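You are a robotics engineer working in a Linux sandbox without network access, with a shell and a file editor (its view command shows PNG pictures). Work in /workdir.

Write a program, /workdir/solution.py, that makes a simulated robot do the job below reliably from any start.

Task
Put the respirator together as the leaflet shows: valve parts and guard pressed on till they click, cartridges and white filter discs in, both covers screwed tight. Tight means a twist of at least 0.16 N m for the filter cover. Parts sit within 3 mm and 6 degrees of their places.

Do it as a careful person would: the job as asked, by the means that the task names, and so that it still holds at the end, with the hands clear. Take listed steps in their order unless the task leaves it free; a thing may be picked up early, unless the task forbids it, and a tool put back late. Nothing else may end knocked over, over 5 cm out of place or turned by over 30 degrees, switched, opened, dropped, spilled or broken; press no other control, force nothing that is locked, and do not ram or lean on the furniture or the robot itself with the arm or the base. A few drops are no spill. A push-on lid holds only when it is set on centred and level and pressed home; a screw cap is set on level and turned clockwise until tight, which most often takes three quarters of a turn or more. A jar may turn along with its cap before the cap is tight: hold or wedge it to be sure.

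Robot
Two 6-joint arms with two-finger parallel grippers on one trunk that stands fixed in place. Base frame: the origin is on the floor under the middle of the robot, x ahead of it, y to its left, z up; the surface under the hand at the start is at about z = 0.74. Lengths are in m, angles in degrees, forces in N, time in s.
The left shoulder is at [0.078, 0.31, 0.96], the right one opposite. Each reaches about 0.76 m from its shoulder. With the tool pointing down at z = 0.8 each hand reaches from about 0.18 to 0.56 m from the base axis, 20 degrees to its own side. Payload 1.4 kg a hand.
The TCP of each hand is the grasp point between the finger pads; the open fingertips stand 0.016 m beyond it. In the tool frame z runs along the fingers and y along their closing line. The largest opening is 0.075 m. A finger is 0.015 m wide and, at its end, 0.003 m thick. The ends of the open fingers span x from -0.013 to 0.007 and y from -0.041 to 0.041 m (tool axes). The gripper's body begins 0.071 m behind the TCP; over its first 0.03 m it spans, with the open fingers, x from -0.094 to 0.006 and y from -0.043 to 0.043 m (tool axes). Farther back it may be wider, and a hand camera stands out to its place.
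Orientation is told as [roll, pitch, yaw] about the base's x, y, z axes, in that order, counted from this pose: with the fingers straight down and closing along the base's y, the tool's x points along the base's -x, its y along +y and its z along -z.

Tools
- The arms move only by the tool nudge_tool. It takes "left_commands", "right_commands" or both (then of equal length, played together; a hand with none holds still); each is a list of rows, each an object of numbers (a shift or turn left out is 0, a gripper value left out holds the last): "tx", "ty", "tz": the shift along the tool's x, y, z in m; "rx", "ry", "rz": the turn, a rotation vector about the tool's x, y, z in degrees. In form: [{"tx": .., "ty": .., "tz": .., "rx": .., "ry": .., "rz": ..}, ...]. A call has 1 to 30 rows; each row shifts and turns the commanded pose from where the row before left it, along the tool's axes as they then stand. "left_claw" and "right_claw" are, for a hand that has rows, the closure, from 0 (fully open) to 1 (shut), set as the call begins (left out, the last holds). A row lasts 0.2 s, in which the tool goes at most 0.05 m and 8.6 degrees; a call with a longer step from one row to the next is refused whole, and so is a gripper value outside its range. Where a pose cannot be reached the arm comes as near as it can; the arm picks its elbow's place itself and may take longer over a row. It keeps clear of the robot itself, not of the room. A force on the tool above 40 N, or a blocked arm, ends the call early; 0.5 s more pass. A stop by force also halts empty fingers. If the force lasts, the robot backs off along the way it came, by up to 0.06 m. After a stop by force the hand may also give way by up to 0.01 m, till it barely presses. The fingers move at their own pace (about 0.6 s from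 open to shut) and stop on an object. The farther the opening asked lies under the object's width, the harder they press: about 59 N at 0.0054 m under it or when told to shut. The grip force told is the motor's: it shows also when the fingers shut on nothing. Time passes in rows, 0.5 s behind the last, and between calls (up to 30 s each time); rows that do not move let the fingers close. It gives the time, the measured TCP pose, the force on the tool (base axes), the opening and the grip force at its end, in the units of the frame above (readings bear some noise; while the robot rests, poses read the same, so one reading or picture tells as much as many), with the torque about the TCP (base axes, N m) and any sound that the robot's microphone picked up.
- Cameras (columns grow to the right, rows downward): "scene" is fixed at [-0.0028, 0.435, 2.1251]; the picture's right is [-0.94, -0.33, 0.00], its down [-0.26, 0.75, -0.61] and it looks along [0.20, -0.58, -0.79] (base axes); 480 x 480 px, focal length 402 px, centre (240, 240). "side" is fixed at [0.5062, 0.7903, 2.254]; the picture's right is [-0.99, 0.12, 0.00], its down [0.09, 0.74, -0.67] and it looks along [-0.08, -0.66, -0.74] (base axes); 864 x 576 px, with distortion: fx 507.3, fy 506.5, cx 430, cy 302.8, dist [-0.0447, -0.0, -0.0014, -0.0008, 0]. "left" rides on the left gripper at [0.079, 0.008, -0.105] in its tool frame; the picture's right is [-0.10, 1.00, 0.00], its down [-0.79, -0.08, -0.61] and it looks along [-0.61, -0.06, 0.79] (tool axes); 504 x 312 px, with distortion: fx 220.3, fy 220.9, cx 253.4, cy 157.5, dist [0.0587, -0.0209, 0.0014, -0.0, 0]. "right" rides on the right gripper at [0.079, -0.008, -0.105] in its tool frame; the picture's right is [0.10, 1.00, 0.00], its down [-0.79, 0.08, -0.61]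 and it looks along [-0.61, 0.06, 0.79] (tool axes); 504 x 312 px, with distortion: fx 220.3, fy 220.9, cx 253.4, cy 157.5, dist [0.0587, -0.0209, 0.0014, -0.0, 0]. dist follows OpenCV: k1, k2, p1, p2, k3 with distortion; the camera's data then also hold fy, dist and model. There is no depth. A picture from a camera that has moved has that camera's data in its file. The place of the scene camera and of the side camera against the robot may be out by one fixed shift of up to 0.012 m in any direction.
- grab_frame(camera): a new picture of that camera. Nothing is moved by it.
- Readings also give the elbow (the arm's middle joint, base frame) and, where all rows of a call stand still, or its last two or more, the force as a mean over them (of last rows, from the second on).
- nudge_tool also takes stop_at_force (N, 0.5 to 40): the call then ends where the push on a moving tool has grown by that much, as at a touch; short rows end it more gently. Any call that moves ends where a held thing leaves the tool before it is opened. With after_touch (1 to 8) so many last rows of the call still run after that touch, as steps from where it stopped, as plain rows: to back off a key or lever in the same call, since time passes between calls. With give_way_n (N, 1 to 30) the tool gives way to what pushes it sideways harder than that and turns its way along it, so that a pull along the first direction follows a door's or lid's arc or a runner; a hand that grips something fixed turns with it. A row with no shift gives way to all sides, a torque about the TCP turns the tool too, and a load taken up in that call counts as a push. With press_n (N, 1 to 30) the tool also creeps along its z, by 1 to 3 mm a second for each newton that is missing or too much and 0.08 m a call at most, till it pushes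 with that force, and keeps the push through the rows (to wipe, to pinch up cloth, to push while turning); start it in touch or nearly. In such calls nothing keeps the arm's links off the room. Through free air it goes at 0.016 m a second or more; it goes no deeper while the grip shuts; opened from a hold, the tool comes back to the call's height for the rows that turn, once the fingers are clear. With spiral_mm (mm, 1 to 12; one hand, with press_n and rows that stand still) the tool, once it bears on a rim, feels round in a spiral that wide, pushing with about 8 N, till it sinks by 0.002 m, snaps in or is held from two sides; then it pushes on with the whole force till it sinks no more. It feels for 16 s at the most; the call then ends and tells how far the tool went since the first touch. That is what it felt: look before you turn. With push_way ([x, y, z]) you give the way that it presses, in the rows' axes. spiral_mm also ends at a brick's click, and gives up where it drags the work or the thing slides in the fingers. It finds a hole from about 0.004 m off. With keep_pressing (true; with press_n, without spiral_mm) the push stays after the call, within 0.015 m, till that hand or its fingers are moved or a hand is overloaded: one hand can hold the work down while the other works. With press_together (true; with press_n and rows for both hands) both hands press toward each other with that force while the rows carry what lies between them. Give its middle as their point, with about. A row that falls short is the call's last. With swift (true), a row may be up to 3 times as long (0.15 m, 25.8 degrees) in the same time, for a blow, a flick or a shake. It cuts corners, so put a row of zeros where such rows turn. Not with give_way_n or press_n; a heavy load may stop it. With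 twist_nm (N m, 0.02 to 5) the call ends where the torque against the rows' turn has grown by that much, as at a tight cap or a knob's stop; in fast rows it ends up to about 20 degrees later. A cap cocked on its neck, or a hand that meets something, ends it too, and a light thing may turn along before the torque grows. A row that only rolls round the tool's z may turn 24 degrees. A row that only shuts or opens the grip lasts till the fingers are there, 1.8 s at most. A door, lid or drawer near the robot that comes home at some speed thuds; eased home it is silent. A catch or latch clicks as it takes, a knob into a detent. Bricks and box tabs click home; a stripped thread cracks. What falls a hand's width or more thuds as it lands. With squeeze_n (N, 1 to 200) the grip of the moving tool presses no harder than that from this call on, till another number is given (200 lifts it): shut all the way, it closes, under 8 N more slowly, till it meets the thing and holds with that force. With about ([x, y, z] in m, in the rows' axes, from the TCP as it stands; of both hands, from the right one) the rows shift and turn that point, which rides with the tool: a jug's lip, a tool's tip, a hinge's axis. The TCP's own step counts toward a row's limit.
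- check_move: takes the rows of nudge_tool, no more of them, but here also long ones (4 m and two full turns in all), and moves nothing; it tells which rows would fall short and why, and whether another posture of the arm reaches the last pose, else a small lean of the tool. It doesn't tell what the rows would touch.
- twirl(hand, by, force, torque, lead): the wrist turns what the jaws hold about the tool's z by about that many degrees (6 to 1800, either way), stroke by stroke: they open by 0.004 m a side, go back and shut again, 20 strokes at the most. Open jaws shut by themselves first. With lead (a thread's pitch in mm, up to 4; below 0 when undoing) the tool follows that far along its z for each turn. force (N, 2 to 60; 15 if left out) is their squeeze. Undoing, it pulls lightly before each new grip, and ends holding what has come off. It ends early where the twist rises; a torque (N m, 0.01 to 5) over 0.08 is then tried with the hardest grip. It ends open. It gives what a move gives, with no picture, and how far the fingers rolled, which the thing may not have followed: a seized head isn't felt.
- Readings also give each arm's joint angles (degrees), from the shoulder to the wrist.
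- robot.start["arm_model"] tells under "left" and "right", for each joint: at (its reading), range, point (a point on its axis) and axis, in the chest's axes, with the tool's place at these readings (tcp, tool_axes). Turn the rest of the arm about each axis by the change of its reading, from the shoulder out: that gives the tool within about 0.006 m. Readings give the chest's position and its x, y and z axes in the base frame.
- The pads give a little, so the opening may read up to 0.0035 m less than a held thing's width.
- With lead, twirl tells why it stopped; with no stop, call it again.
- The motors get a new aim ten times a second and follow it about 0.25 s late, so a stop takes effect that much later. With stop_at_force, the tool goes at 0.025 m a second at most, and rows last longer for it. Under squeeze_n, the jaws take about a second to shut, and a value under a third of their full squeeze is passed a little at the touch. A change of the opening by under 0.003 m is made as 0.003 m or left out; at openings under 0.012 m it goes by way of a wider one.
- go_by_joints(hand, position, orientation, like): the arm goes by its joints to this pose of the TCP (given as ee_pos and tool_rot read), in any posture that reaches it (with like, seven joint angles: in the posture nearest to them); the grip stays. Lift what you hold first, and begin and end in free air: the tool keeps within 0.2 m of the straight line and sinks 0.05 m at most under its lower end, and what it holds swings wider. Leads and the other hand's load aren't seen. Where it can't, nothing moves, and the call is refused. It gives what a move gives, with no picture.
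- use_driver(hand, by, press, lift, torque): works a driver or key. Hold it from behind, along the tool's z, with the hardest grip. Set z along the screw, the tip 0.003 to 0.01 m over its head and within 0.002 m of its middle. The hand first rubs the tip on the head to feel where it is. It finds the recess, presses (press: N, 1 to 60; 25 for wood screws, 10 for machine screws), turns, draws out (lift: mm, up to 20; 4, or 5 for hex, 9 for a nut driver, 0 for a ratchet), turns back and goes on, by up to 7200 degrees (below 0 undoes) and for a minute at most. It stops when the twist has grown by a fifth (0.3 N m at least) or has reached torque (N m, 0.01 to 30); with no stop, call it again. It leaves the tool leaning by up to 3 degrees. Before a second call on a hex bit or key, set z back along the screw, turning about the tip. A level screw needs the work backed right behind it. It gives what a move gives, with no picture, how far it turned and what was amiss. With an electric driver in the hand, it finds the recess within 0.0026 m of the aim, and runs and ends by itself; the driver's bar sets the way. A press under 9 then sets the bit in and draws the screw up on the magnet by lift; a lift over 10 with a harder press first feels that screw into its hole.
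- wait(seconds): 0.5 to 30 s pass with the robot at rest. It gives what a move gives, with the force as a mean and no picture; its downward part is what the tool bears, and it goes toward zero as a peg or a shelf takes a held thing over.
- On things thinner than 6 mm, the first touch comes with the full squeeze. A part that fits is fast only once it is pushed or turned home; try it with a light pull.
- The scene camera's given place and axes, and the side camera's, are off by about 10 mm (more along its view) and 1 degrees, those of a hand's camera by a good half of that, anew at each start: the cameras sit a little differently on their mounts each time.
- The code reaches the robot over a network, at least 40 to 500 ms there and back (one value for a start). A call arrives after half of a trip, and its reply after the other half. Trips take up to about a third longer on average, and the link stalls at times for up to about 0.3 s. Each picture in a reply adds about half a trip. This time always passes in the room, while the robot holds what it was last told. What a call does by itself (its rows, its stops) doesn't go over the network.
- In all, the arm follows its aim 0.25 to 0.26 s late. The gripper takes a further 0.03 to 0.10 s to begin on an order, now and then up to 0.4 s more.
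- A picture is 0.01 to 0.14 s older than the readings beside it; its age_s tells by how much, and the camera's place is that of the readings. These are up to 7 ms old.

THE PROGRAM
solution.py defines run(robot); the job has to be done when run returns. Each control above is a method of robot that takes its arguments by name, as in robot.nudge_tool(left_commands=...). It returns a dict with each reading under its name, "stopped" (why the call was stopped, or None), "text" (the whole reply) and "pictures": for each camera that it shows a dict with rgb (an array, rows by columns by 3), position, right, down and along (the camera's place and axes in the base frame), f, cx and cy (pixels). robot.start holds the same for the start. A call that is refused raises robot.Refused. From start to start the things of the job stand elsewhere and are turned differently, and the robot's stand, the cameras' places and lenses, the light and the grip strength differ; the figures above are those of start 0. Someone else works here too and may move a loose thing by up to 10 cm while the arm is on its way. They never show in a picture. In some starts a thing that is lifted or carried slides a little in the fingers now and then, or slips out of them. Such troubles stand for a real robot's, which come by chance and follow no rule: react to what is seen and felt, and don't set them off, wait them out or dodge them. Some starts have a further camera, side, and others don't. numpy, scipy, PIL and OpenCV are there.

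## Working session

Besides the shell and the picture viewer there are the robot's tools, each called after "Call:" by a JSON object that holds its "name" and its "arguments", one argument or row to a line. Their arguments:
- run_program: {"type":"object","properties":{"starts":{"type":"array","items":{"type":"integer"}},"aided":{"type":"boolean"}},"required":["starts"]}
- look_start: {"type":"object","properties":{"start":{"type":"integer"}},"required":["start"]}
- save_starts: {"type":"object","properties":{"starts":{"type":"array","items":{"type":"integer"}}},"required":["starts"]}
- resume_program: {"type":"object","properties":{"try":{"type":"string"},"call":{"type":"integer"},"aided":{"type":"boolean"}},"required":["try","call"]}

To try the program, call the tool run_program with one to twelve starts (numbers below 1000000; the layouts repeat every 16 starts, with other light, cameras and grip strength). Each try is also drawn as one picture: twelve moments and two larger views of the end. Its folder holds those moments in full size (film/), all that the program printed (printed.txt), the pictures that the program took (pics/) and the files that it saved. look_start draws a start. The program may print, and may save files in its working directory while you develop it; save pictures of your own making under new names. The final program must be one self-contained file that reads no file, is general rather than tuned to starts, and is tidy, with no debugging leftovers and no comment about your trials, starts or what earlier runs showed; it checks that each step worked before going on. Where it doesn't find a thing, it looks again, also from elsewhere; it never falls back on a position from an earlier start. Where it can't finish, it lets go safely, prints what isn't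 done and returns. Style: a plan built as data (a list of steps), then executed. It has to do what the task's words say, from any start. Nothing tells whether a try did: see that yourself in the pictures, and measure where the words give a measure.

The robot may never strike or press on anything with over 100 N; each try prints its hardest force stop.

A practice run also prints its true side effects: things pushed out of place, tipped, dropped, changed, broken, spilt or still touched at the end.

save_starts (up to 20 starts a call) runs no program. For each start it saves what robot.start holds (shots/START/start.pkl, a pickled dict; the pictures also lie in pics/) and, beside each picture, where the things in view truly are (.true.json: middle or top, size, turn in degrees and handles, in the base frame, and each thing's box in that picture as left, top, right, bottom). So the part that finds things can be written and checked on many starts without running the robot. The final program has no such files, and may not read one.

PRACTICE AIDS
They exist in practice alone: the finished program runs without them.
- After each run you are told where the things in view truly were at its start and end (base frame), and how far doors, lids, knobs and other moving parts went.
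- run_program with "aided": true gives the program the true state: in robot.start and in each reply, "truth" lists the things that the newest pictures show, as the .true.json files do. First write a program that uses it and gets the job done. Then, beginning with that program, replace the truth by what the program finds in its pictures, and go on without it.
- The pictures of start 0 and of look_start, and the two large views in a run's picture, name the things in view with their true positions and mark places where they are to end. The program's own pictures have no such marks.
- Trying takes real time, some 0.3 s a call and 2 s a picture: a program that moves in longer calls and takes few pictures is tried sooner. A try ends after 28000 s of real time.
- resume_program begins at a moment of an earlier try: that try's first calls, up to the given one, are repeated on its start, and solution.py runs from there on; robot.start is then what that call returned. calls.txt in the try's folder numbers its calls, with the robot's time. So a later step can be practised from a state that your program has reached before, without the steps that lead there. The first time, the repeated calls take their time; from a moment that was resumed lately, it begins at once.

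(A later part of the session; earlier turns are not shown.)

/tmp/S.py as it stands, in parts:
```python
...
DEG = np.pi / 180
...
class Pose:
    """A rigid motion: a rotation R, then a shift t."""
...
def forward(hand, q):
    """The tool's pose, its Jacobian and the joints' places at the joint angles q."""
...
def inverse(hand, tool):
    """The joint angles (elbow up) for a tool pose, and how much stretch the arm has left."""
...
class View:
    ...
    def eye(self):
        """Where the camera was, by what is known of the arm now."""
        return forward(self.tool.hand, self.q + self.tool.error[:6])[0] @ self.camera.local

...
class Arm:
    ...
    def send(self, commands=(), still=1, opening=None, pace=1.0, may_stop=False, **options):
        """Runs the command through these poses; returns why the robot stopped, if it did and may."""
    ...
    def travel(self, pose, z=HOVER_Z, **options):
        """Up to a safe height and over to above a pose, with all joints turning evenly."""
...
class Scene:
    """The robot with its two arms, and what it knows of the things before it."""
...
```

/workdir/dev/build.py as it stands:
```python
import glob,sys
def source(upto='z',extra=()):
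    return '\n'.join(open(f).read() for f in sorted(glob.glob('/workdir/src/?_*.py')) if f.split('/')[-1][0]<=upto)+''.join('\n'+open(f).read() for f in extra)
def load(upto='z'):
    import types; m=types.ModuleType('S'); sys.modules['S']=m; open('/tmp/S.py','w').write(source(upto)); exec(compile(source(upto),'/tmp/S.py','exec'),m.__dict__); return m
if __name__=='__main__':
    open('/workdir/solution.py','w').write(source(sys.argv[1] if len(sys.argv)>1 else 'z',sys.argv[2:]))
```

```bash
cd /workdir && cat dev/jq.py dev/lg.sh dev/res.py; bash dev/lg.sh 031_start23 40 160 200 | cut -c1-200
```

```text
import sys; sys.path.insert(0,'/workdir/dev')
import build,pickle; S=build.load('z'); from S import *
np.set_printoptions(precision=1,suppress=True,linewidth=200)
def track(run,hand):
    L=pickle.load(open(f'/workdir/runs/{run}/log.pkl','rb')); n=0; cmd=read_pose(L[0][2],hand); last=L[0][2]
    for name,kw,r in L[1:]:
        n+='refused' not in r
        if name=='go_by_joints' and kw['hand']==hand and 'refused' not in r: cmd=read_pose(last,hand); yield n,name,cmd,r,''
        if name=='nudge_tool' and hand+'_commands' in kw and 'refused' not in r:
            for x in kw[hand+'_commands']:
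                m=np.array([x.get(k,0) for k in ROW_KEYS]); cmd=cmd@Pose(m[:3],rot(m[3:]*DEG))
            why=r['stopped'] or next((k for k in r if 'out of reach' in k),None)
            if why: cmd=read_pose(r,hand)
            yield n,len(kw[hand+'_commands']),cmd,r,why or ''
        if 'time' in r: last=r
if __name__=='__main__':
    run,hand,a,b=sys.argv[1],sys.argv[2],int(sys.argv[3]),int(sys.argv[4])
    for n,rows,cmd,r,why in track(run,hand):
        if a<=n<=b:
            p=read_pose(r,hand); q=inverse(hand,p)[0]; print(n,rows,'q',np.delete(r[hand+'_joint angles'],2),'lag',(inverse(hand,cmd)[0]-q)/DEG,why[:150])
#!/bin/bash
# lg.sh run from to : log lines between call numbers
awk -v a=$2 -v b=$3 '{ if (match($0,/#[0-9]+/)) n=substr($0,RSTART+1,RLENGTH-1)+0; if (n>=a && n<=b) print }' /workdir/runs/$1/log.txt | sed -E 's/face\([^|]*err\([^)]*\) (t[0-9]+ y-?[0-9]+)/f \1/; s/lower_in/li/; s/^ +/ /' | cut -c1-${4:-170}
"""res.py run call [extra.py] : builds solution.py so that it resumes this run at this call"""
import sys,os,pickle,base64,zlib; sys.path.insert(0,'/workdir/dev'); os.environ['FIRMW']='1'
RUN,n=sys.argv[1],int(sys.argv[2]); cache=f'/tmp/state_{RUN}_{n}.pkl'
if os.path.exists(f'/workdir/runs/{RUN}/states.pkl'): st=pickle.load(open(f'/workdir/runs/{RUN}/states.pkl','rb'))[n]
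elif os.path.exists(cache): st=pickle.load(open(cache,'rb'))
else:
    from replay import *
    sc=replay(RUN,n)
    for p in sc.parts: p.firm=bool(p.site)
    src=open('/workdir/dev/jq.py').read(); exec(src[src.index('def track'):src.index('if __name__')])
    for h,a in sc.arms.items(): a.command=[c for k,_,c,_,_ in track(RUN,h) if k<=n][-1]; a.command_known=True
    st=dump_state(sc); pickle.dump(st,open(cache,'wb')); print([(p.kind,p.site,p.seen) for p in sc.parts])
import build
open('/workdir/solution.py','w').write(build.source('z',['/workdir/dev/hooks.py']+sys.argv[3:])+'\nRESUME=%r\n'%base64.b85encode(zlib.compress(pickle.dumps(st))))
#42 descend:1572 l f t0 y87 s73 | cove on(-0.1 -0.2 98.7) t1.0 true(-0.5 0.5 98.5) t1 y300 s89 F(-2 1 -1) w68.8
 trim (-0.2 -0.1 -6.0) -> (-0.4 -0.1 1.6) 2
#45 descend:1572 l f t0 y87 s80 | cove on(-0.3 -0.5 91.4) t1.6 true(-0.4 -0.5 90.5) t0 y300 s88 F(-4 5 -2) w68.8
 trim (-0.5 -0.1 -3.4) -> (-0.2 -0.1 -0.1) 3
#49 descend:1572 l f t0 y87 s73 | cove on(0.0 -0.1 87.9) t1.7 true(-0.5 0.5 87.5) t0 y300 s91 F(3 -2 -0) w68.8
 trim (0.0 -0.1 -3.9) -> (-1.2 0.2 1.0) 3
#53 li:1590 l f t0 y87 s75 | cove on(-0.6 -0.6 83.2) t1.8 true(-1.4 -0.5 82.5) t0 y300 s85 F(-2 2 -1) w68.8
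 line_up (-0.8 0.1 -4.7) -> (-1.6 0.1 -4.1) 6
#60 li:1590 l f t0 y87 s76 | cove on(-1.0 -1.2 82.4) t1.6 true(-0.4 -1.5 81.5) t0 y300 s87 F(2 -1 1) w68.8
 sink (-1.5 -0.0 -7.0) -> (-1.7 -0.0 -2.8) 3
#64 li:1594 l f t0 y87 s75 | cove on(-1.1 -1.3 78.8) t2.0 true(-0.4 -1.5 78.5) t1 y300 s87 F(-5 4 2) w68.8
#66 li:1601 l f t0 y87 s78 | cove on(-1.1 -1.3 78.8) t1.9 true(-0.4 -1.5 78.5) t1 y300 s89 F(1 -0 5) w68.8
 #67 relax F(5.0 -4.0 2.3) Tz -0.01 moved(0.2 -0.1 0.7) yaw -0 w68.8 g28
 trim (-0.9 0.0 4.5) -> (-0.3 0.0 1.2) 2
#70 li:1590 l f t0 y87 s76 | cove on(-0.5 -0.9 82.2) t1.6 true(-0.4 -1.5 80.5) t0 y300 s91 F(0 -1 -2) w68.8
 line_up (0.1 -0.2 -3.7) -> (-1.4 -0.1 -3.7) 2
#73 li:1590 l f t0 y87 s75 | cove on(-1.5 -2.0 82.1) t1.3 true(-1.3 -2.5 80.5) t0 y300 s91 F(3 -1 -0) w68.8
 sink (-2.5 -0.1 -6.6) -> (-2.5 -0.1 -3.0) 3
#77 li:1594 l f t0 y87 s78 | cove on(-1.7 -2.0 78.9) t1.7 true(-1.3 -2.5 78.5) t0 y300 s89 F(-4 4 3) w68.8
#79 li:1601 l f t0 y87 s76 | cove on(-1.9 -1.9 78.6) t2.4 true(-1.3 -2.5 77.5) t1 y300 s93 F(1 -1 6) w68.8
 #80 relax F(4.7 -3.8 2.0) Tz -0.01 moved(0.1 -0.2 0.6) yaw -0 w68.8 g28
 trim (-2.8 1.6 4.8) -> (-1.7 -0.4 0.4) 3
#84 li:1590 l f t0 y87 s77 | cove on(-0.1 -2.3 83.3) t2.1 true(0.7 -2.4 82.5) t1 y300 s90 F(1 -2 -1) w68.8
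 sink (-1.8 -1.4 -7.8) -> (-2.0 -1.3 -3.5) 3
#88 li:1594 l f t0 y87 s78 | cove on(-0.3 -2.3 79.2) t2.4 true(-0.3 -2.5 78.5) t1 y300 s89 F(-0 1 3) w68.8
#90 li:1601 l f t0 y87 s80 | cove on(-0.3 -2.2 79.2) t2.2 true(-0.3 -3.5 78.5) t1 y300 s89 F(2 -2 6) w68.8
 #91 relax F(1.0 -1.1 0.5) Tz 0.05 moved(-0.1 -0.2 0.7) yaw -0 w68.8 g27
 trim (-1.8 -2.2 4.0) -> (-0.3 -0.2 1.1) 2
#94 li:1590 l f t0 y87 s75 | cove on(-0.8 0.3 82.3) t2.0 true(-0.4 -1.5 80.5) t1 y300 s88 F(-2 1 -2) w68.8
 line_up (0.1 -0.5 -3.8) -> (-2.8 -0.3 -4.0) 6
#101 li:1590 l f t0 y87 s73 | cove on(-2.8 -2.0 82.3) t1.5 true(-2.3 -2.6 81.5) t0 y300 s87 F(3 -2 -1) w68.8
 line_up (-3.0 -0.4 -3.9) -> (-1.6 -0.3 -4.2) 6
#108 li:1590 l f t0 y87 s74 | cove on(-2.0 -0.8 82.7) t1.8 true(-1.4 -1.5 81.5) t0 y300 s89 F(1 -2 -1) w68.8
 sink (-1.8 1.0 -7.3) -> (-2.6 1.1 -3.0) 3
#112 li:1594 l f t0 y87 s82 | cove on(-2.5 -1.3 78.8) t1.9 true(-2.4 -1.6 78.5) t0 y300 s87 F(-1 1 4) w68.8
#114 li:1601 l f t1 y87 s76 | cove on(-2.4 -0.9 78.4) t2.0 true(-2.3 -2.6 77.5) t0 y300 s90 F(4 -4 6) w68.8
 #115 relax F(3.4 -3.7 1.7) Tz -0.01 moved(0.2 -0.2 0.9) yaw -0 w68.8 g27
 trim (-3.9 1.4 4.7) -> (-0.9 -0.6 1.4) 1
#117 li:1590 l f t0 y87 s79 | cove on(1.2 -0.1 82.1) t1.9 true(1.6 -1.4 80.5) t1 y300 s89 F(3 -3 -1) w68.8
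 line_up (-0.5 -1.0 -3.6) -> (-2.8 -0.3 -3.8) 6
#124 li:1590 l f t0 y87 s73 | cove on(-0.7 -1.4 82.1) t1.4 true(-0.3 -2.5 81.5) t0 y300 s89 F(0 -0 -1) w68.8
 line_up (-2.7 -0.4 -3.6) -> (-1.8 -0.4 -3.8) 6
#131 li:1590 l f t0 y87 s80 | cove on(-0.1 -0.7 82.4) t1.4 true(0.7 -2.4 81.5) t0 y300 s92 F(2 -1 -1) w68.8
 line_up (-1.8 -0.4 -3.9) -> (-1.8 -0.4 -4.0) 6
#138 li:1590 l f t0 y87 s79 | cove on(-0.0 -0.6 82.5) t1.4 true(0.7 -2.4 81.5) t0 y300 s86 F(3 -2 -0) w68.8
 line_up (-1.7 -0.4 -4.0) -> (-2.6 -0.0 -6.9) 6
 sink (-1.3 -0.0 -9.9) -> (0.9 0.1 -0.5) 2
#147 li:1594 l f t0 y87 s80 | cove on(0.2 1.2 76.3) t1.7 true(-0.5 0.5 75.5) t0 y300 s90 F(-2 2 1) w68.8
#149 li:1601 l f t0 y87 s77 | cove on(-0.1 1.6 75.7) t1.3 true(-0.5 0.5 75.5) t0 y300 s88 F(-1 1 5) w68.8
>> #149 catch_thread  t=908 real=1045
 #150 catch_thread F(-0.3 0.3 5.1) Tz 0.02 moved(0.0 0.0 0.0) yaw 0 w69.2 g9
#151 catch_thread:1645 l f t0 y87 s80 | cove on(-0.0 1.7 75.9) t1.3 true(-0.5 0.5 75.5) t0 y300 s89 F(-0 0 5) w69.2
 #152 sweep F(-1.4 1.3 4.3) Tz 0.07 moved(0.6 0.2 -0.1) yaw -29 w69.2 g8
 #153 relax F(1.5 -1.2 1.1) Tz -0.01 moved(0.2 -0.3 0.5) yaw -0 w69.2 g9
#155 leave_on:1668 l f t0 y87 s58,68 | cove on(-0.3 0.7 76.7) t1.7 true(-0.5 0.5 74.5) t0 y271 s92 F(-1 1 0) w75.1
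#157 leave_on:1670 l f t0 y87 s73 | cove on(-0.6 1.3 77.1) t1.7 true(-0.5 0.5 74.5) t0 y271 s92 F(-0 0 -2) w75.1
>> #157 fit set the other cover on t=917 real=1062
>> #159 take right cover lean 32 turn 0 cost 23.0 t=923 real=1065
```

```bash
cd /workdir && python3 dev/jq.py 031_start23 left 42 147 | cut -c1-130
```

```text
43 4 q [42.3 45.  65.8 62.1 86.5  3. ] lag [ 0.1  2.4 -1.   0.3 -0.1 -0.4] 
44 3 q [42.4 45.5 65.8 62.3 86.6  3. ] lag [ 0.   2.2 -1.1  0.7 -0.  -0.3] 
46 3 q [42.3 45.8 65.8 61.8 86.5  3. ] lag [ 0.   2.5 -1.2  0.3 -0.1 -0.3] 
47 2 q [42.4 45.8 65.9 61.9 86.5  3. ] lag [ 0.   1.9 -1.2  0.9 -0.1 -0.3] 
48 2 q [42.3 45.7 66.2 61.9 86.5  3. ] lag [ 0.1  1.9 -1.6  1.3 -0.  -0.4] 
50 3 q [42.4 45.9 66.1 61.3 86.6  3.1] lag [-0.   2.4 -1.5  0.1 -0.1 -0.4] 
51 3 q [42.4 46.5 66.2 61.1 86.6  3. ] lag [-0.   2.2 -1.4  0.9 -0.1 -0.3] 
52 2 q [42.4 46.4 66.2 61.3 86.6  3. ] lag [-0.1  2.  -1.5  1.2 -0.1 -0.3] 
54 2 q [42.3 46.4 66.1 61.  86.5  3. ] lag [ 0.   1.8 -1.4  0.  -0.  -0.3] 
55 2 q [42.3 46.4 66.1 61.1 86.5  3. ] lag [ 0.1  1.8 -1.3  0.6 -0.  -0.3] 
56 2 q [42.3 46.4 66.3 61.  86.5  3. ] lag [ 0.   1.9 -1.6  1.1 -0.  -0.3] 
57 2 q [42.3 46.4 66.4 61.  86.5  3. ] lag [ 0.   1.9 -1.5  1.  -0.  -0.3] 
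58 2 q [42.3 46.4 66.3 61.  86.5  3. ] lag [ 0.1  1.9 -1.6  1.  -0.  -0.3] 
59 2 q [42.4 46.4 66.4 61.  86.5  3. ] lag [-0.   1.9 -1.6  1.  -0.  -0.4] 
61 4 q [42.2 46.7 66.4 60.7 86.5  2.8] lag [ 0.1  2.8 -1.7  0.7  0.  -0.1] 
62 3 q [42.4 46.9 66.4 60.6 86.6  2.9] lag [-0.1  3.1 -1.5  0.4 -0.1 -0.1] 
63 3 q [42.4 47.  66.3 60.7 86.6  2.8] lag [-0.   3.1 -1.3  0.2 -0.1 -0.2] 
65 6 q [42.4 46.8 66.6 60.5 86.6  2.8] lag [-0.   3.1 -0.  -0.1  0.2 -0.1] 
67 3 q [42.3 46.7 66.6 60.5 86.5  2.8] lag [ 0.   1.5 -0.6  0.1  0.2 -0.1] 
68 3 q [42.4 46.2 67.2 60.3 86.5  2.8] lag [-0.   0.9 -1.4  1.2  0.2 -0.1] 
69 3 q [42.3 46.  67.2 60.3 86.6  2.8] lag [ 0.   0.6 -1.2  0.3  0.1 -0.1] 
71 2 q [42.4 46.  67.1 59.9 86.5  2.9] lag [-0.   1.1 -1.3 -0.  -0.1 -0.1] 
72 2 q [42.3 46.  67.1 60.  86.5  2.9] lag [ 0.   1.  -1.2  0.4 -0.1 -0.1] 
74 4 q [42.4 46.1 67.3 59.8 86.5  2.9] lag [ 0.   2.9 -1.4  0.6 -0.1 -0. ] 
75 4 q [42.4 46.5 67.  59.9 86.5  2.9] lag [-0.   3.1 -1.1  0.2 -0.2 -0.1] 
76 3 q [42.3 46.6 67.  59.9 86.5  2.9] lag [ 0.1  3.3 -1.1  0.2 -0.1 -0. ] 
78 6 q [42.4 46.5 67.2 59.6 86.6  2.9] lag [-0.1  3.   0.1  0.   0.1 -0.2] 
80 3 q [42.4 46.2 67.6 59.2 86.5  2.9] lag [-0.   1.8 -1.   0.5  0.3 -0.1] 
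81 4 q [42.4 45.4 67.9 59.3 86.7  2.9] lag [ 0.   1.  -1.2  1.3  0.7 -0.1] 
82 3 q [42.4 45.4 67.9 59.4 87.4  2.9] lag [-0.   1.1 -1.2  1.3  0.5 -0.1] 
83 2 q [42.3 45.4 67.9 59.5 87.   2.9] lag [ 0.   1.  -1.2  1.2 -0.1 -0.1] 
85 5 q [42.4 46.  67.9 59.2 87.1  2.9] lag [-0.1  2.5 -1.1  0.5 -0.1 -0.2] 
86 3 q [42.4 46.1 67.8 59.3 87.   2.9] lag [-0.1  3.  -1.   0.4 -0.1 -0.2] 
87 3 q [42.4 46.1 67.8 59.3 87.1  2.9] lag [-0.   3.4 -1.1  0.4 -0.1 -0.1] 
89 6 q [42.4 46.  68.  59.1 87.1  2.9] lag [-0.   3.1  0.1 -0.   0.2 -0.2] 
91 3 q [42.3 45.6 68.5 58.6 86.9  2.9] lag [ 0.1  1.8 -1.   0.5  0.2 -0.1] 
92 3 q [42.3 45.2 68.8 58.7 86.5  2.9] lag [ 0.1  0.7 -1.3  1.2 -0.3 -0.1] 
93 3 q [42.3 45.1 68.8 58.9 86.3  2.9] lag [ 0.1  0.6 -1.3  1.1 -0.4 -0.1] 
95 2 q [42.4 45.1 68.7 58.3 86.3  2.9] lag [ 0.   0.9 -1.2  0.1 -0.4 -0.1] 
96 2 q [42.3 45.1 68.7 58.3 86.3  2.9] lag [ 0.1  1.1 -1.2  0.9 -0.2 -0.1] 
97 2 q [42.4 45.  68.7 58.3 86.4  2.9] lag [ 0.   1.1 -1.2  1.2 -0.1 -0.1] 
98 2 q [42.4 45.1 68.7 58.3 86.4  2.9] lag [ 0.   1.1 -1.3  1.3 -0.1 -0.1] 
99 2 q [42.4 45.  68.7 58.3 86.4  2.9] lag [ 0.   1.1 -1.3  1.2 -0.1 -0.1] 
100 2 q [42.4 45.  68.7 58.3 86.4  2.9] lag [ 0.   1.1 -1.3  1.2 -0.1 -0.1] 
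102 2 q [42.4 45.  68.7 58.5 86.3  2.9] lag [ 0.   1.  -1.1  1.  -0.2 -0.1] 
103 2 q [42.3 45.  68.7 58.6 86.3  2.9] lag [ 0.1  1.  -1.1  1.1 -0.3 -0.1] 
104 2 q [42.3 45.  68.7 58.6 86.3  2.9] lag [ 0.   1.  -1.1  1.1 -0.4 -0.1] 
105 2 q [42.3 45.  68.7 58.6 86.3  2.9] lag [ 0.   1.  -1.1  1.1 -0.4 -0.1] 
106 2 q [42.4 45.  68.7 58.7 86.3  2.9] lag [-0.   1.2 -1.2  1.  -0.5 -0.1] 
107 2 q [42.4 45.  68.7 58.7 86.3  2.9] lag [ 0.   1.2 -1.2  1.  -0.6 -0.1] 
109 5 q [42.3 45.5 68.7 58.3 86.3  2.9] lag [ 0.   2.5 -1.3  0.8 -0.1 -0.2] 
110 3 q [42.4 45.5 68.8 58.2 86.3  2.9] lag [ 0.1  2.9 -1.2  0.4 -0.1 -0. ] 
111 3 q [42.3 45.6 68.7 58.3 86.3  2.9] lag [ 0.2  3.2 -1.1  0.2 -0.1 -0. ] 
113 6 q [42.2 45.6 68.9 58.2 86.4  2.8] lag [-0.   3.1 -0.1  0.1  0.1 -0.1] 
115 3 q [42.3 45.3 69.1 57.9 86.4  2.9] lag [-0.1  1.7 -0.8  0.4  0.2 -0.2] 
116 4 q [42.3 44.6 69.7 58.3 87.1  2.8] lag [-0.1  0.9 -1.2  1.1  0.2 -0.1] 
118 2 q [42.3 44.5 69.7 57.7 86.8  2.9] lag [-0.   1.  -1.   0.2 -0.2 -0.1] 
119 3 q [42.2 44.5 69.7 57.7 86.7  2.8] lag [ 0.   1.  -1.1  1.  -0.3 -0.2] 
120 3 q [42.3 44.5 69.7 57.9 86.8  2.8] lag [-0.   1.1 -1.2  1.3 -0.2 -0.1] 
121 2 q [42.3 44.5 69.7 58.3 86.8  2.8] lag [-0.   1.1 -1.2  0.8 -0.2 -0.1] 
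122 2 q [42.2 44.5 69.7 57.8 86.7  2.8] lag [ 0.   1.1 -1.2  0.2 -0.3 -0.2] 
123 2 q [42.2 44.5 69.7 57.8 86.7  2.8] lag [-0.   1.1 -1.3  0.8 -0.1 -0.1] 
125 2 q [42.3 44.3 69.9 57.8 86.7  2.9] lag [-0.1  1.3 -1.5  1.2 -0.3 -0.2] 
126 2 q [42.3 44.4 69.9 57.8 86.7  2.9] lag [-0.1  1.3 -1.5  1.  -0.4 -0.2] 
127 2 q [42.3 44.4 69.9 57.8 86.7  2.9] lag [-0.1  1.3 -1.5  1.  -0.5 -0.2] 
128 2 q [42.3 44.4 69.9 57.8 86.7  2.9] lag [-0.1  1.3 -1.5  1.  -0.6 -0.2] 
129 2 q [42.4 44.3 69.9 57.8 86.7  2.9] lag [-0.2  1.3 -1.4  1.  -0.6 -0.2] 
130 2 q [42.4 44.3 69.9 57.8 86.7  2.9] lag [-0.2  1.3 -1.4  1.  -0.7 -0.2] 
132 2 q [42.3 44.4 69.9 57.8 86.7  2.9] lag [-0.1  1.2 -1.4  1.  -0.7 -0.2] 
133 2 q [42.4 44.3 69.9 57.8 86.7  2.9] lag [-0.2  1.3 -1.4  1.  -0.7 -0.2] 
134 2 q [42.4 44.3 69.9 57.8 86.7  2.9] lag [-0.2  1.3 -1.4  1.  -0.7 -0.2] 
135 2 q [42.4 44.3 69.9 57.8 86.7  2.9] lag [-0.2  1.3 -1.4  1.  -0.7 -0.2] 
136 2 q [42.4 44.3 69.9 57.8 86.7  2.9] lag [-0.2  1.3 -1.4  1.  -0.7 -0.2] 
137 2 q [42.4 44.3 69.9 57.8 86.7  2.9] lag [-0.2  1.3 -1.4  1.  -0.7 -0.2] 
139 2 q [42.4 44.3 69.9 57.8 86.7  2.9] lag [-0.2  1.3 -1.4  1.  -0.7 -0.2] 
140 2 q [42.4 44.3 69.9 57.8 86.7  2.9] lag [-0.2  1.2 -1.3  0.9 -0.7 -0.2] 
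141 2 q [42.3 44.4 69.2 58.4 86.6  2.9] lag [-0.1  1.3 -0.8  0.5 -0.6 -0.1] 
142 2 q [42.3 44.3 69.3 58.4 86.6  2.9] lag [-0.1  1.3 -0.8  0.6 -0.1 -0.1] 
143 2 q [42.4 44.3 69.2 58.4 86.6  2.9] lag [-0.1  1.3 -0.8  0.7 -0.1 -0.1] 
144 2 q [42.4 44.3 69.3 58.4 86.6  2.9] lag [-0.1  1.3 -0.8  0.9 -0.1 -0.1] 
145 6 q [42.3 45.2 69.7 58.  86.5  2.9] lag [-0.1  2.5 -1.1  0.8 -0.1 -0.2] 
146 2 q [42.3 45.4 69.6 58.  86.6  2.9] lag [-0.1  2.5 -1.1  0.3 -0.1 -0.2] 
```

```bash
cd /workdir && python3 - <<'E'
import re
s=open('dev/jq.py').read()
s=s.replace("last=L[0][2]\n","last=L[0][2]\n    import os\n    if os.path.exists(f'/workdir/runs/{run}/states.pkl'): cmd=Pose(*pickle.load(open(f'/workdir/runs/{run}/states.pkl','rb'))['first']['cmd'][hand][:2])\n",1)
s=s.replace("np.delete(r[hand+'_joint angles'],2),'lag',(inverse(hand,cmd)[0]-q)/DEG","' '.join('%.2f'%x for x in q/DEG),' lag',' '.join('%5.2f'%x for x in (inverse(hand,cmd)[0]-q)/DEG)")
open('dev/jq.py','w').write(s)
E
python3 dev/jq.py 031_start23 left 49 147 | cut -c1-130
```

```text
50 3 q 42.37 45.89 66.16 61.27 86.55 3.06  lag -0.00  0.86 -0.89 -0.16 -0.17 -0.26 
51 3 q 42.37 46.51 66.11 61.19 86.61 2.96  lag  0.00  0.66 -0.85  0.65 -0.24 -0.16 
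52 2 q 42.43 46.41 66.19 61.32 86.62 3.02  lag -0.06  0.42 -0.92  0.91 -0.21 -0.22 
54 2 q 42.31 46.46 66.06 61.00 86.54 3.00  lag  0.06  0.27 -0.79 -0.27 -0.13 -0.20 
55 2 q 42.30 46.52 65.96 61.14 86.53 2.99  lag  0.07  0.21 -0.69  0.35 -0.12 -0.19 
56 2 q 42.32 46.41 66.33 60.96 86.53 3.01  lag  0.05  0.31 -1.06  0.78 -0.12 -0.21 
57 2 q 42.32 46.41 66.32 60.98 86.53 3.01  lag  0.05  0.32 -0.98  0.69 -0.12 -0.21 
58 2 q 42.30 46.42 66.33 60.97 86.52 2.99  lag  0.07  0.31 -1.00  0.73 -0.12 -0.19 
59 2 q 42.38 46.38 66.36 60.96 86.53 3.07  lag -0.01  0.35 -1.03  0.72 -0.13 -0.27 
61 4 q 42.22 46.60 66.48 60.64 86.50 2.81  lag  0.15  1.22 -1.12  0.40 -0.10 -0.01 
62 3 q 42.44 46.88 66.44 60.61 86.60 2.83  lag -0.07  1.59 -0.96  0.11 -0.19 -0.03 
63 3 q 42.40 47.03 66.20 60.79 86.60 2.89  lag -0.03  1.53 -0.71 -0.11 -0.19 -0.09 
65 6 q 42.39 46.87 66.52 60.53 86.60 2.88  lag  0.01  1.59  0.51 -0.35  0.12 -0.02 
67 3 q 42.35 46.78 66.52 60.52 86.50 2.84  lag  0.04 -0.01 -0.00 -0.14  0.10  0.04 
68 3 q 42.39 46.15 67.35 60.22 86.51 2.88  lag -0.00 -0.66 -0.83  0.94  0.09 -0.00 
69 3 q 42.34 45.98 67.17 60.28 86.62 2.83  lag  0.05 -0.97 -0.65  0.02 -0.02  0.05 
71 2 q 42.42 45.89 67.29 59.84 86.45 2.90  lag -0.03 -0.43 -0.77 -0.28 -0.19 -0.02 
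72 2 q 42.35 45.98 67.16 59.98 86.44 2.83  lag  0.04 -0.52 -0.64  0.12 -0.18  0.05 
74 4 q 42.33 46.03 67.34 59.75 86.43 2.81  lag  0.06  1.33 -0.82  0.31 -0.18  0.06 
75 4 q 42.38 46.52 67.02 59.88 86.53 2.86  lag  0.01  1.54 -0.50 -0.05 -0.27  0.01 
76 3 q 42.32 46.53 67.03 59.87 86.52 2.81  lag  0.06  1.71 -0.50 -0.04 -0.20  0.07 
78 6 q 42.36 46.48 67.24 59.61 86.63 2.85  lag -0.04  1.48  0.63 -0.27  0.02 -0.07 
80 3 q 42.38 46.15 67.67 59.19 86.45 2.86  lag -0.01  0.23 -0.43  0.27  0.18 -0.01 
81 4 q 42.34 45.41 67.86 59.35 86.66 2.82  lag  0.02 -0.59 -0.62  0.99  0.60  0.03 
82 3 q 42.37 45.38 67.94 59.44 87.36 2.85  lag -0.00 -0.49 -0.71  1.08  0.37  0.00 
83 2 q 42.34 45.44 67.89 59.51 87.05 2.83  lag  0.02 -0.55 -0.66  0.94 -0.23  0.02 
85 5 q 42.45 46.05 67.77 59.32 87.05 2.94  lag -0.09  0.95 -0.53  0.27 -0.21 -0.09 
86 3 q 42.44 46.10 67.73 59.32 87.05 2.92  lag -0.07  1.41 -0.49  0.09 -0.21 -0.07 
87 3 q 42.38 46.07 67.80 59.27 87.04 2.87  lag -0.02  1.81 -0.56  0.12 -0.20 -0.02 
89 6 q 42.41 45.94 68.05 59.06 87.05 2.89  lag -0.03  1.56  0.60 -0.29  0.07 -0.05 
91 3 q 42.30 45.58 68.49 58.66 86.96 2.88  lag  0.11  0.25 -0.45  0.25  0.09  0.01 
92 3 q 42.31 45.24 68.80 58.67 86.47 2.90  lag  0.10 -0.86 -0.76  0.88 -0.43 -0.00 
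93 3 q 42.33 45.01 68.84 58.86 86.37 2.91  lag  0.08 -0.97 -0.80  0.78 -0.47 -0.02 
95 2 q 42.37 45.10 68.70 58.30 86.29 2.85  lag  0.04 -0.61 -0.65 -0.18 -0.54  0.05 
96 2 q 42.34 45.04 68.76 58.31 86.40 2.92  lag  0.07 -0.46 -0.71  0.59 -0.32 -0.02 
97 2 q 42.39 45.04 68.74 58.33 86.39 2.87  lag  0.02 -0.45 -0.69  0.94 -0.20  0.02 
98 2 q 42.37 45.02 68.77 58.32 86.39 2.85  lag  0.04 -0.44 -0.72  0.98 -0.20  0.05 
99 2 q 42.37 45.02 68.77 58.32 86.39 2.85  lag  0.04 -0.44 -0.72  0.96 -0.20  0.05 
100 2 q 42.38 45.00 68.80 58.31 86.39 2.86  lag  0.04 -0.42 -0.76  0.97 -0.20  0.04 
102 2 q 42.39 45.10 68.62 58.59 86.28 2.87  lag  0.02 -0.52 -0.57  0.72 -0.27  0.03 
103 2 q 42.32 45.12 68.61 58.67 86.28 2.90  lag  0.09 -0.54 -0.56  0.79 -0.37 -0.00 
104 2 q 42.35 45.12 68.61 58.67 86.29 2.93  lag  0.06 -0.52 -0.57  0.81 -0.45 -0.04 
105 2 q 42.35 45.12 68.61 58.67 86.29 2.93  lag  0.06 -0.52 -0.57  0.80 -0.53 -0.04 
106 2 q 42.44 44.98 68.72 58.70 86.28 2.92  lag -0.03 -0.38 -0.67  0.77 -0.60 -0.03 
107 2 q 42.39 44.99 68.74 58.67 86.28 2.87  lag  0.02 -0.39 -0.69  0.71 -0.67  0.02 
109 5 q 42.35 45.46 68.80 58.24 86.28 2.93  lag  0.06  1.01 -0.75  0.51 -0.21 -0.04 
110 3 q 42.33 45.55 68.74 58.22 86.26 2.81  lag  0.08  1.39 -0.69  0.10 -0.19  0.08 
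111 3 q 42.25 45.65 68.59 58.37 86.26 2.83  lag  0.16  1.61 -0.54 -0.07 -0.19  0.06 
113 6 q 42.23 45.49 69.00 58.13 86.46 2.82  lag  0.01  1.59  0.45 -0.20 -0.04 -0.03 
115 3 q 42.28 45.19 69.30 57.81 86.38 2.87  lag -0.05  0.20 -0.31  0.17  0.08 -0.05 
116 4 q 42.31 44.55 69.67 58.33 87.06 2.79  lag -0.07 -0.67 -0.68  0.79  0.07  0.03 
118 2 q 42.25 44.60 69.51 57.81 86.80 2.83  lag -0.02 -0.57 -0.52 -0.07 -0.32 -0.01 
119 3 q 42.18 44.58 69.58 57.76 86.70 2.86  lag  0.05 -0.50 -0.58  0.76 -0.37 -0.04 
120 3 q 42.26 44.55 69.69 57.89 86.79 2.84  lag -0.02 -0.46 -0.70  1.02 -0.30 -0.02 
121 2 q 42.26 44.54 69.69 58.29 86.77 2.84  lag -0.02 -0.46 -0.70  0.51 -0.34 -0.02 
122 2 q 42.19 44.53 69.68 57.82 86.70 2.87  lag  0.05 -0.45 -0.68 -0.10 -0.35 -0.05 
123 2 q 42.23 44.49 69.72 57.82 86.69 2.80  lag  0.01 -0.41 -0.72  0.56 -0.20  0.01 
125 2 q 42.31 44.33 69.98 57.81 86.69 2.88  lag -0.07 -0.25 -0.98  0.91 -0.39 -0.07 
126 2 q 42.31 44.34 70.00 57.79 86.69 2.88  lag -0.07 -0.25 -1.00  0.75 -0.48 -0.07 
127 2 q 42.30 44.36 69.96 57.81 86.69 2.88  lag -0.06 -0.27 -0.97  0.72 -0.57 -0.06 
128 2 q 42.34 44.36 69.92 57.83 86.70 2.92  lag -0.11 -0.28 -0.93  0.72 -0.67 -0.10 
129 2 q 42.38 44.36 69.90 57.86 86.69 2.86  lag -0.15 -0.28 -0.91  0.73 -0.75 -0.04 
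130 2 q 42.38 44.36 69.90 57.86 86.69 2.86  lag -0.15 -0.28 -0.91  0.75 -0.79 -0.04 
132 2 q 42.32 44.38 69.87 57.87 86.70 2.89  lag -0.08 -0.30 -0.88  0.73 -0.80 -0.08 
133 2 q 42.38 44.36 69.89 57.88 86.69 2.86  lag -0.15 -0.27 -0.89  0.75 -0.79 -0.04 
134 2 q 42.38 44.36 69.89 57.88 86.69 2.86  lag -0.15 -0.27 -0.89  0.73 -0.79 -0.04 
135 2 q 42.38 44.36 69.89 57.88 86.69 2.86  lag -0.15 -0.27 -0.89  0.73 -0.79 -0.04 
136 2 q 42.38 44.36 69.89 57.88 86.69 2.86  lag -0.15 -0.27 -0.89  0.73 -0.79 -0.04 
137 2 q 42.38 44.36 69.89 57.88 86.69 2.86  lag -0.15 -0.27 -0.89  0.73 -0.79 -0.04 
139 2 q 42.38 44.36 69.89 57.88 86.69 2.86  lag -0.15 -0.27 -0.89  0.71 -0.79 -0.04 
140 2 q 42.40 44.38 69.80 57.94 86.69 2.88  lag -0.17 -0.30 -0.80  0.64 -0.79 -0.06 
141 2 q 42.34 44.35 69.25 58.42 86.59 2.82  lag -0.11 -0.27 -0.26  0.25 -0.69 -0.00 
142 2 q 42.33 44.33 69.27 58.43 86.59 2.81  lag -0.10 -0.25 -0.27  0.38 -0.21  0.00 
143 2 q 42.34 44.35 69.24 58.44 86.59 2.82  lag -0.11 -0.26 -0.24  0.48 -0.21 -0.00 
144 2 q 42.35 44.33 69.27 58.42 86.59 2.83  lag -0.12 -0.24 -0.27  0.63 -0.21 -0.01 
145 6 q 42.32 45.22 69.58 58.02 86.56 2.91  lag -0.09  0.95 -0.58  0.48 -0.18 -0.09 
146 2 q 42.29 45.43 69.57 58.02 86.55 2.88  lag -0.06  1.01 -0.57  0.08 -0.17 -0.06 
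```

```bash
cd /workdir && python3 - <<'E'
import pickle
L=pickle.load(open('runs/031_start23/log.pkl','rb'))
k=0
for name,kw,r in L:
    if name=='check_move':
        print({a:b for a,b in r.items() if a not in('pictures','truth')}); k+=1
        if k>1: break
for name,kw,r in L[130:131]:
    print(name,kw); print(r['text'][:1500])
for name,kw,r in L:
    if name=='go_by_joints': print(kw); print(r['text'][:900]); break
E
ls runs | head -50 | tr '\n' ' '; cat dev/build.py
```

```text
{'stopped': None, 'text': 'every row is in reach', 'every row is in reach': ''}
{'stopped': None, 'text': 'every row is in reach', 'every row is in reach': ''}
nudge_tool {'left_commands': [{'tx': 8.273642801725622e-05, 'ty': -0.00011272985525357961, 'tz': -1.5655228439896992e-05, 'rx': 0.03889684105840759, 'ry': 0.020316944992478027, 'rz': -0.0013107105213134207}, {}]}
time: 890.6
left_ee_pos: [0.3785, -0.0066, 0.8591]
left_tool_rot: [-3.7, -7.7, -39.5]
left_ft_force: [2.0, -1.1, -0.7]
left_torque: [0.01, -0.03, -0.02]
left_gripper_width: 0.0688
left_grip_force: 27.8
left_joint angles: [42.4, 44.3, 0.0, 69.9, 57.8, 86.7, 2.9]
left_elbow: [0.2111, 0.1619, 1.1489]
right_ee_pos: [0.2503, -0.4298, 0.9878]
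right_tool_rot: [-3.2, -1.7, 6.6]
right_ft_force: [0.1, -0.4, -0.2]
right_torque: [0.04, -0.03, -0.02]
right_gripper_width: 0.0662
right_grip_force: 0.0
right_joint angles: [-27.0, -4.4, 0.0, 106.9, 74.4, 91.7, -33.5]
right_elbow: [0.0603, -0.2999, 1.223]
left joints allow a turn about the tool's z of: [120.0, -120.0]
chest position: [0.0, -0.0, 0.96]
chest axes: [[1.0, 0.0, 0.0], [0.0, 1.0, 0.0], [0.0, 0.0, 1.0]]
{'hand': 'right', 'position': [0.3683, -0.176, 0.913], 'orientation': [-30.3, -71.6, 115.8], 'like': [-4.5, 11.8, 0.0, 126.9, 36.6, 15.9, -94.7]}
time: 1696.4
left_ee_pos: [0.3823, -0.0146, 0.9103]
left_tool_rot: [3.7, 1.6, 44.8]
left_ft_force: [0.9, 0.3, -2.3]
left_torque: [-0.07, 0.0, -0.03]
left_gripper_width: 0.0751
left_grip_force: 0.0
left_joint angles: [38.3, 48.4, 0.0, 52.3, 83.2, 88.9, 83.0]
left_elbow: [0.2309, 0.165, 1.135]
right_ee_pos: [0.3682, -0.1765, 0.9126]
right_tool_rot: [-30.0, -71.7, 115.4]
right_ft_force: [-0.2, -0.9, 0.0]
right_torque: [0.02, 0.02, 0.01]
right_gripper_width: 0.0751
right_grip_force: 0.1
right_joint angles: [-4.6, 11.9, 0.0, 126.9, 36.6, 15.9, -94.7]
right_elbow: [0.1341, -0.306, 1.2179]
chest position: [0.0, -0.0, 0.96]
chest axes: [[1.0, 0.0, 0.0], [0.0, 1.0, 0.0], [0.0, 0.0, 1.0]]
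002_start1 003_start1 004_start1 005_start1 005_start4 006_start1 007_start1 007_start14 007_start4 008_start14 009_start0 009_start1 009_start10 009_start11 009_start2 009_start3 009_start4 009_start5 009_start6 009_start7 009_start8 009_start9 010_start12 010_start13 010_start14 010_start15 011_start1 011_start4 012_start1 013_start1 014_start1 015_start1 016_start1 017_start1 018_start1 019_start1 020_start1 021_start1 022_start1 023_start1 024_start1 025_start1 026_start1 027_start12 028_start1 029_start1 029_start4 030_start16 030_start18 030_start19 import glob,sys
def source(upto='z',extra=()):
    return '\n'.join(open(f).read() for f in sorted(glob.glob('/workdir/src/?_*.py')) if f.split('/')[-1][0]<=upto)+''.join('\n'+open(f).read() for f in extra)
def load(upto='z'):
    import types; m=types.ModuleType('S'); sys.modules['S']=m; open('/tmp/S.py','w').write(source(upto)); exec(compile(source(upto),'/tmp/S.py','exec'),m.__dict__); return m
if __name__=='__main__':
    open('/workdir/solution.py','w').write(source(sys.argv[1] if len(sys.argv)>1 else 'z',sys.argv[2:]))
```

```bash
cd /workdir && cat > dev/p_ik.py <<'E'
import pickle
def run(robot):
    sc=Scene(robot); arm=sc.arms['left']; out=[]
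    q0=np.array([20,38,68,62,87,3])*DEG
    arm.travel(forward('left',q0)[0],z=0.88)
    arm.send([forward('left',q0)[0]],still=3)
    def go(tag,*qs,still=2):
        arm.send([forward('left',q)[0] for q in qs],still=still); r=sc.reply
        out.append((tag,(qs[-1]-q0)/DEG,(arm.tool.q-q0)/DEG,np.delete(r['left_joint angles'],2)-q0/DEG,np.array(r['left_ee_pos'])-forward('left',qs[-1])[0].t,r.get('left_mean force'),r['left_torque']))
    for j in (3,4,2,1):
        for x in [*np.arange(0.1,2.05,0.1),*np.arange(1.9,-1.05,-0.1)]:
            go('j%d'%j,q0+np.eye(6)[j]*x*DEG)
        go('back',q0+np.eye(6)[j]*3*DEG); go('back',q0)
    pickle.dump(out,open('ik.pkl','wb'))
E
python3 dev/build.py z dev/p_ik.py
```

```text
(no output)
```

Call:
{"name": "run_program", "arguments": {
  "starts": [23]
}}

```text
start 23: the program ran to its end; ended at 256 s after 211 calls; force stops 0; side effects: none; picture: runs/032_start23/film.png
truly, at the start (base frame, m): respirator facepiece middle [0.506, -0.087, 0.787], turned 91.0 degrees; filter cartridge middle [0.481, 0.075, 0.761], turned -79.0 degrees; white filter disc middle [0.42, 0.215, 0.758], turned -90.0 degrees; filter cartridge middle [0.372, -0.224, 0.761], turned -114.0 degrees; white filter disc middle [0.42, -0.315, 0.758], turned -90.0 degrees; valve seat middle [0.4, 0.044, 0.76], turned 140.0 degrees; orange valve disc middle [0.383, -0.07, 0.754], turned -5.0 degrees; valve guard middle [0.375, -0.125, 0.765], turned -90.0 degrees; blue valve disc middle [0.302, 0.028, 0.746], turned -164.0 degrees; filter cover middle [0.451, 0.308, 0.761], turned 72.0 degrees; blue valve disc middle [0.461, -0.426, 0.746], turned 93.0 degrees; filter cover middle [0.641, -0.325, 0.762], turned -130.0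 degrees; respirator board middle [0.47, -0.05, 0.748], turned -90.0 degrees
truly, at the end (base frame, m): respirator facepiece middle [0.506, -0.087, 0.787], turned 91.0 degrees; filter cartridge middle [0.481, 0.075, 0.761], turned -79.0 degrees; white filter disc middle [0.42, 0.215, 0.758], turned -90.0 degrees; filter cartridge middle [0.372, -0.224, 0.761], turned -114.0 degrees; white filter disc middle [0.42, -0.315, 0.758], turned -90.0 degrees; valve seat middle [0.4, 0.044, 0.76], turned 140.0 degrees; orange valve disc middle [0.383, -0.07, 0.754], turned -5.0 degrees; valve guard middle [0.375, -0.125, 0.765], turned -90.0 degrees; blue valve disc middle [0.302, 0.028, 0.746], turned -164.0 degrees; filter cover middle [0.451, 0.308, 0.761], turned 72.0 degrees; blue valve disc middle [0.461, -0.426, 0.746], turned 93.0 degrees; filter cover middle [0.641, -0.325, 0.762], turned -130.0 degrees; respirator board middle [0.47, -0.05, 0.748], turned -90.0 degrees; respirator leaflet middle [0.754, -0.042, 0.873], turned -91.0 degrees
```

```bash
cd /workdir && cat > dev/ikv.py <<'E'
import pickle,sys,numpy as np
O=pickle.load(open(f'runs/{sys.argv[1]}/ik.pkl','rb')); last=None
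for tag,c,q,rq,dp,F,T in O:
    s=' '.join('%5.2f'%x for x in q[1:5])+'  dp '+' '.join('%4.1f'%x for x in dp*1000)
    if tag in sys.argv[2:]: print(tag,' '.join('%4.1f'%x for x in c[1:5]),'|',s if last is None or np.abs(q-last).max()>0.03 else '')
    last=q
E
python3 dev/ikv.py 032_start23 j3 j4
```

```text
j3  0.0  0.0  0.1  0.0 | -0.08  0.58 -0.28  0.14  dp -0.4  1.5 -2.0
j3  0.0  0.0  0.2  0.0 | -0.05  0.56 -0.27  0.25  dp -0.2  0.6 -2.1
j3  0.0  0.0  0.3  0.0 | -0.09  0.59 -0.28  0.26  dp  0.2  0.8 -2.0
j3  0.0  0.0  0.4  0.0 | 
j3  0.0  0.0  0.5  0.0 | 
j3  0.0  0.0  0.6  0.0 | -0.13  0.60  0.46  0.21  dp -1.4  1.8 -1.8
j3  0.0  0.0  0.7  0.0 | 
j3  0.0  0.0  0.8  0.0 | 
j3  0.0  0.0  0.9  0.0 | 
j3  0.0  0.0  1.0  0.0 | 
j3  0.0  0.0  1.1  0.0 | 
j3  0.0  0.0  1.2  0.0 | -0.15  0.60  0.49  0.21  dp  0.7  0.4 -1.5
j3  0.0  0.0  1.3  0.0 | -0.01 -0.01  1.35  0.29  dp  0.1  0.7  0.1
j3  0.0  0.0  1.4  0.0 | 
j3  0.0  0.0  1.5  0.0 |  0.01 -0.08  1.41  0.28  dp  1.0  0.6  0.3
j3  0.0  0.0  1.6  0.0 | 
j3  0.0  0.0  1.7  0.0 | -0.00 -0.09  1.42  0.29  dp  1.7  0.1  0.4
j3  0.0  0.0  1.8  0.0 | -0.02 -0.01  1.66  0.27  dp  0.8  0.3  0.2
j3  0.0  0.0  1.9  0.0 | 
j3  0.0  0.0  2.0  0.0 | 
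j3  0.0  0.0  1.9  0.0 | 
j3  0.0  0.0  1.8  0.0 | 
j3  0.0  0.0  1.7  0.0 | 
j3  0.0  0.0  1.6  0.0 | -0.01 -0.05  1.80  0.26  dp -0.5  0.4  0.3
j3  0.0  0.0  1.5  0.0 |  0.02 -0.10  1.82  0.26  dp -0.8  0.5  0.3
j3  0.0  0.0  1.4  0.0 | -0.09  0.02  1.40  0.18  dp  0.2  0.6  0.6
j3  0.0  0.0  1.3  0.0 | -0.12  0.08  1.36  0.18  dp -0.3  0.7  0.5
j3  0.0  0.0  1.2  0.0 | 
j3  0.0  0.0  1.1  0.0 | 
j3  0.0  0.0  1.0  0.0 | -0.07 -0.00  1.40  0.18  dp -1.5  0.7  0.4
j3  0.0  0.0  0.9  0.0 | -0.03 -0.08  1.24  0.20  dp -0.9  0.6  0.5
j3  0.0  0.0  0.8  0.0 | -0.02 -0.09  1.25  0.19  dp -1.4  0.5  0.5
j3  0.0  0.0  0.7  0.0 |  0.01 -0.15  1.27  0.19  dp -1.7  0.5  0.5
j3  0.0  0.0  0.6  0.0 |  0.06 -0.47  1.24  0.22  dp -0.6  0.4  1.6
j3  0.0  0.0  0.5  0.0 |  0.03 -0.50  1.20  0.22  dp -0.6  0.6  1.9
j3  0.0  0.0  0.4  0.0 | -0.03 -0.39  0.65  0.25  dp  0.9  0.5  1.9
j3  0.0  0.0  0.3  0.0 | -0.05 -0.33  0.61  0.25  dp  0.4  0.6  1.8
j3  0.0  0.0  0.2  0.0 | 
j3  0.0  0.0  0.1  0.0 |  0.06 -0.50  0.77  0.24  dp -0.4  0.9  1.7
j3  0.0  0.0  0.0  0.0 | 
j3  0.0  0.0 -0.1  0.0 | -0.13 -0.17  0.23  0.16  dp -0.3  0.7  1.7
j3  0.0  0.0 -0.2  0.0 | -0.14 -0.10  0.17  0.16  dp -0.8  0.7  1.4
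j3  0.0  0.0 -0.3  0.0 | -0.07 -0.19  0.19  0.16  dp -0.9  1.0  1.3
j3  0.0  0.0 -0.4  0.0 | -0.10 -0.15  0.18  0.16  dp -1.4  1.1  1.3
j3  0.0  0.0 -0.5  0.0 | -0.03 -0.27 -0.07  0.19  dp -0.2  1.2  1.4
j3  0.0  0.0 -0.6  0.0 | 
j3  0.0  0.0 -0.7  0.0 | 
j3  0.0  0.0 -0.8  0.0 | 
j3  0.0  0.0 -0.9  0.0 | -0.01 -0.33 -0.33  0.16  dp -0.6  1.1  1.4
j3  0.0  0.0 -1.0  0.0 |  0.02 -0.37 -0.31  0.16  dp -0.9  1.3  1.4
j4  0.0  0.0  0.0  0.1 |  0.02  0.28  0.44  0.08  dp -2.9  1.2 -1.4
j4  0.0  0.0  0.0  0.2 |  0.08  0.13  0.53  0.08  dp -2.5  1.5 -1.2
j4  0.0  0.0  0.0  0.3 | 
j4  0.0  0.0  0.0  0.4 | -0.02  0.29  0.36  0.09  dp -2.7  0.8 -1.2
j4  0.0  0.0  0.0  0.5 |  0.04  0.17  0.44  0.28  dp -2.6  0.6 -1.0
j4  0.0  0.0  0.0  0.6 |  0.06  0.13  0.46  0.40  dp -2.5  0.6 -1.0
j4  0.0  0.0  0.0  0.7 |  0.07  0.11  0.46  0.29  dp -2.5  0.4 -1.0
j4  0.0  0.0  0.0  0.8 |  0.07  0.08  0.49  0.40  dp -2.6  0.2 -0.9
j4  0.0  0.0  0.0  0.9 |  0.07  0.13  0.45  0.49  dp -2.6  0.3 -1.1
j4  0.0  0.0  0.0  1.0 | -0.04  0.30  0.30  0.50  dp -2.7  0.0 -1.0
j4  0.0  0.0  0.0  1.1 | -0.03  0.25  0.33  0.49  dp -2.7 -0.1 -0.9
j4  0.0  0.0  0.0  1.2 | 
j4  0.0  0.0  0.0  1.3 | 
j4  0.0  0.0  0.0  1.4 | -0.03  0.19  0.33  1.10  dp -2.4 -0.2 -0.6
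j4  0.0  0.0  0.0  1.5 | -0.06  0.23  0.31  1.10  dp -2.6 -0.4 -0.6
j4  0.0  0.0  0.0  1.6 | -0.03  0.19  0.33  1.11  dp -2.4 -0.2 -0.6
j4  0.0  0.0  0.0  1.7 |  0.00  0.16  0.23  1.21  dp -1.9 -0.4 -0.7
j4  0.0  0.0  0.0  1.8 |  0.03  0.11  0.25  1.20  dp -1.7 -0.1 -0.7
j4  0.0  0.0  0.0  1.9 |  0.01  0.17  0.22  1.20  dp -1.9 -0.4 -0.8
j4  0.0  0.0  0.0  2.0 | -0.14  0.42  0.04  1.71  dp -1.8  0.5 -0.9
j4  0.0  0.0  0.0  1.9 | -0.17  0.47  0.01  1.72  dp -1.7  1.1 -0.9
j4  0.0  0.0  0.0  1.8 | -0.16  0.46  0.02  1.71  dp -1.7  1.1 -0.9
j4  0.0  0.0  0.0  1.7 | -0.06  0.28  0.19  1.71  dp -1.7  1.1 -0.9
j4  0.0  0.0  0.0  1.6 | -0.08  0.35  0.15  1.71  dp -1.7  1.4 -1.0
j4  0.0  0.0  0.0  1.5 | -0.08  0.30  0.10  1.71  dp -1.4  1.0 -0.8
j4  0.0  0.0  0.0  1.4 | -0.11  0.36  0.06  1.40  dp -1.2  1.6 -0.8
j4  0.0  0.0  0.0  1.3 | 
j4  0.0  0.0  0.0  1.2 | -0.06  0.30  0.06  1.42  dp -0.8  2.2 -0.9
j4  0.0  0.0  0.0  1.1 | -0.04  0.26  0.08  1.42  dp -0.6  2.5 -1.0
j4  0.0  0.0  0.0  1.0 | -0.05  0.28  0.07  1.41  dp -0.7  2.3 -1.0
j4  0.0  0.0  0.0  0.9 | 
j4  0.0  0.0  0.0  0.8 | -0.07  0.34  0.02  1.32  dp -0.8  2.3 -1.1
j4  0.0  0.0  0.0  0.7 | -0.08  0.36  0.01  1.22  dp -0.9  2.0 -1.1
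j4  0.0  0.0  0.0  0.6 | -0.18  0.43 -0.06  1.21  dp -0.8  2.1 -0.7
j4  0.0  0.0  0.0  0.5 | -0.09  0.31  0.07  1.21  dp -0.8  2.4 -0.8
j4  0.0  0.0  0.0  0.4 | -0.05  0.64 -0.14  0.61  dp -2.1  0.8 -2.6
j4  0.0  0.0  0.0  0.3 | -0.14  0.75 -0.25  0.61  dp -1.8  1.3 -2.4
j4  0.0  0.0  0.0  0.2 | -0.16  0.76 -0.26  0.41  dp -1.7  1.6 -2.3
j4  0.0  0.0  0.0  0.1 | -0.13  0.72 -0.24  0.41  dp -1.5  1.9 -2.3
j4  0.0  0.0  0.0  0.0 | -0.15  0.72 -0.23  0.41  dp -1.7  1.5 -2.2
j4  0.0  0.0  0.0 -0.1 | -0.15  0.73 -0.25  0.21  dp -1.5  1.9 -2.3
j4  0.0  0.0  0.0 -0.2 | -0.12  0.69 -0.23  0.21  dp -1.3  2.2 -2.3
j4  0.0  0.0  0.0 -0.3 | -0.18  0.83 -0.31  0.20  dp -1.5  2.4 -2.5
j4  0.0  0.0  0.0 -0.4 | 
j4  0.0  0.0  0.0 -0.5 | -0.18  0.80 -0.28  0.10  dp -1.4  2.6 -2.3
j4  0.0  0.0  0.0 -0.6 | -0.16  0.75 -0.26  0.12  dp -1.2  2.8 -2.4
j4  0.0  0.0  0.0 -0.7 | -0.15  0.70 -0.25 -0.48  dp -1.3  2.0 -2.1
j4  0.0  0.0  0.0 -0.8 | -0.13  0.66 -0.24 -0.48  dp -1.1  2.3 -2.1
j4  0.0  0.0  0.0 -0.9 | 
j4  0.0  0.0  0.0 -1.0 | -0.10  0.58 -0.18 -0.48  dp -0.8  2.8 -1.9
```

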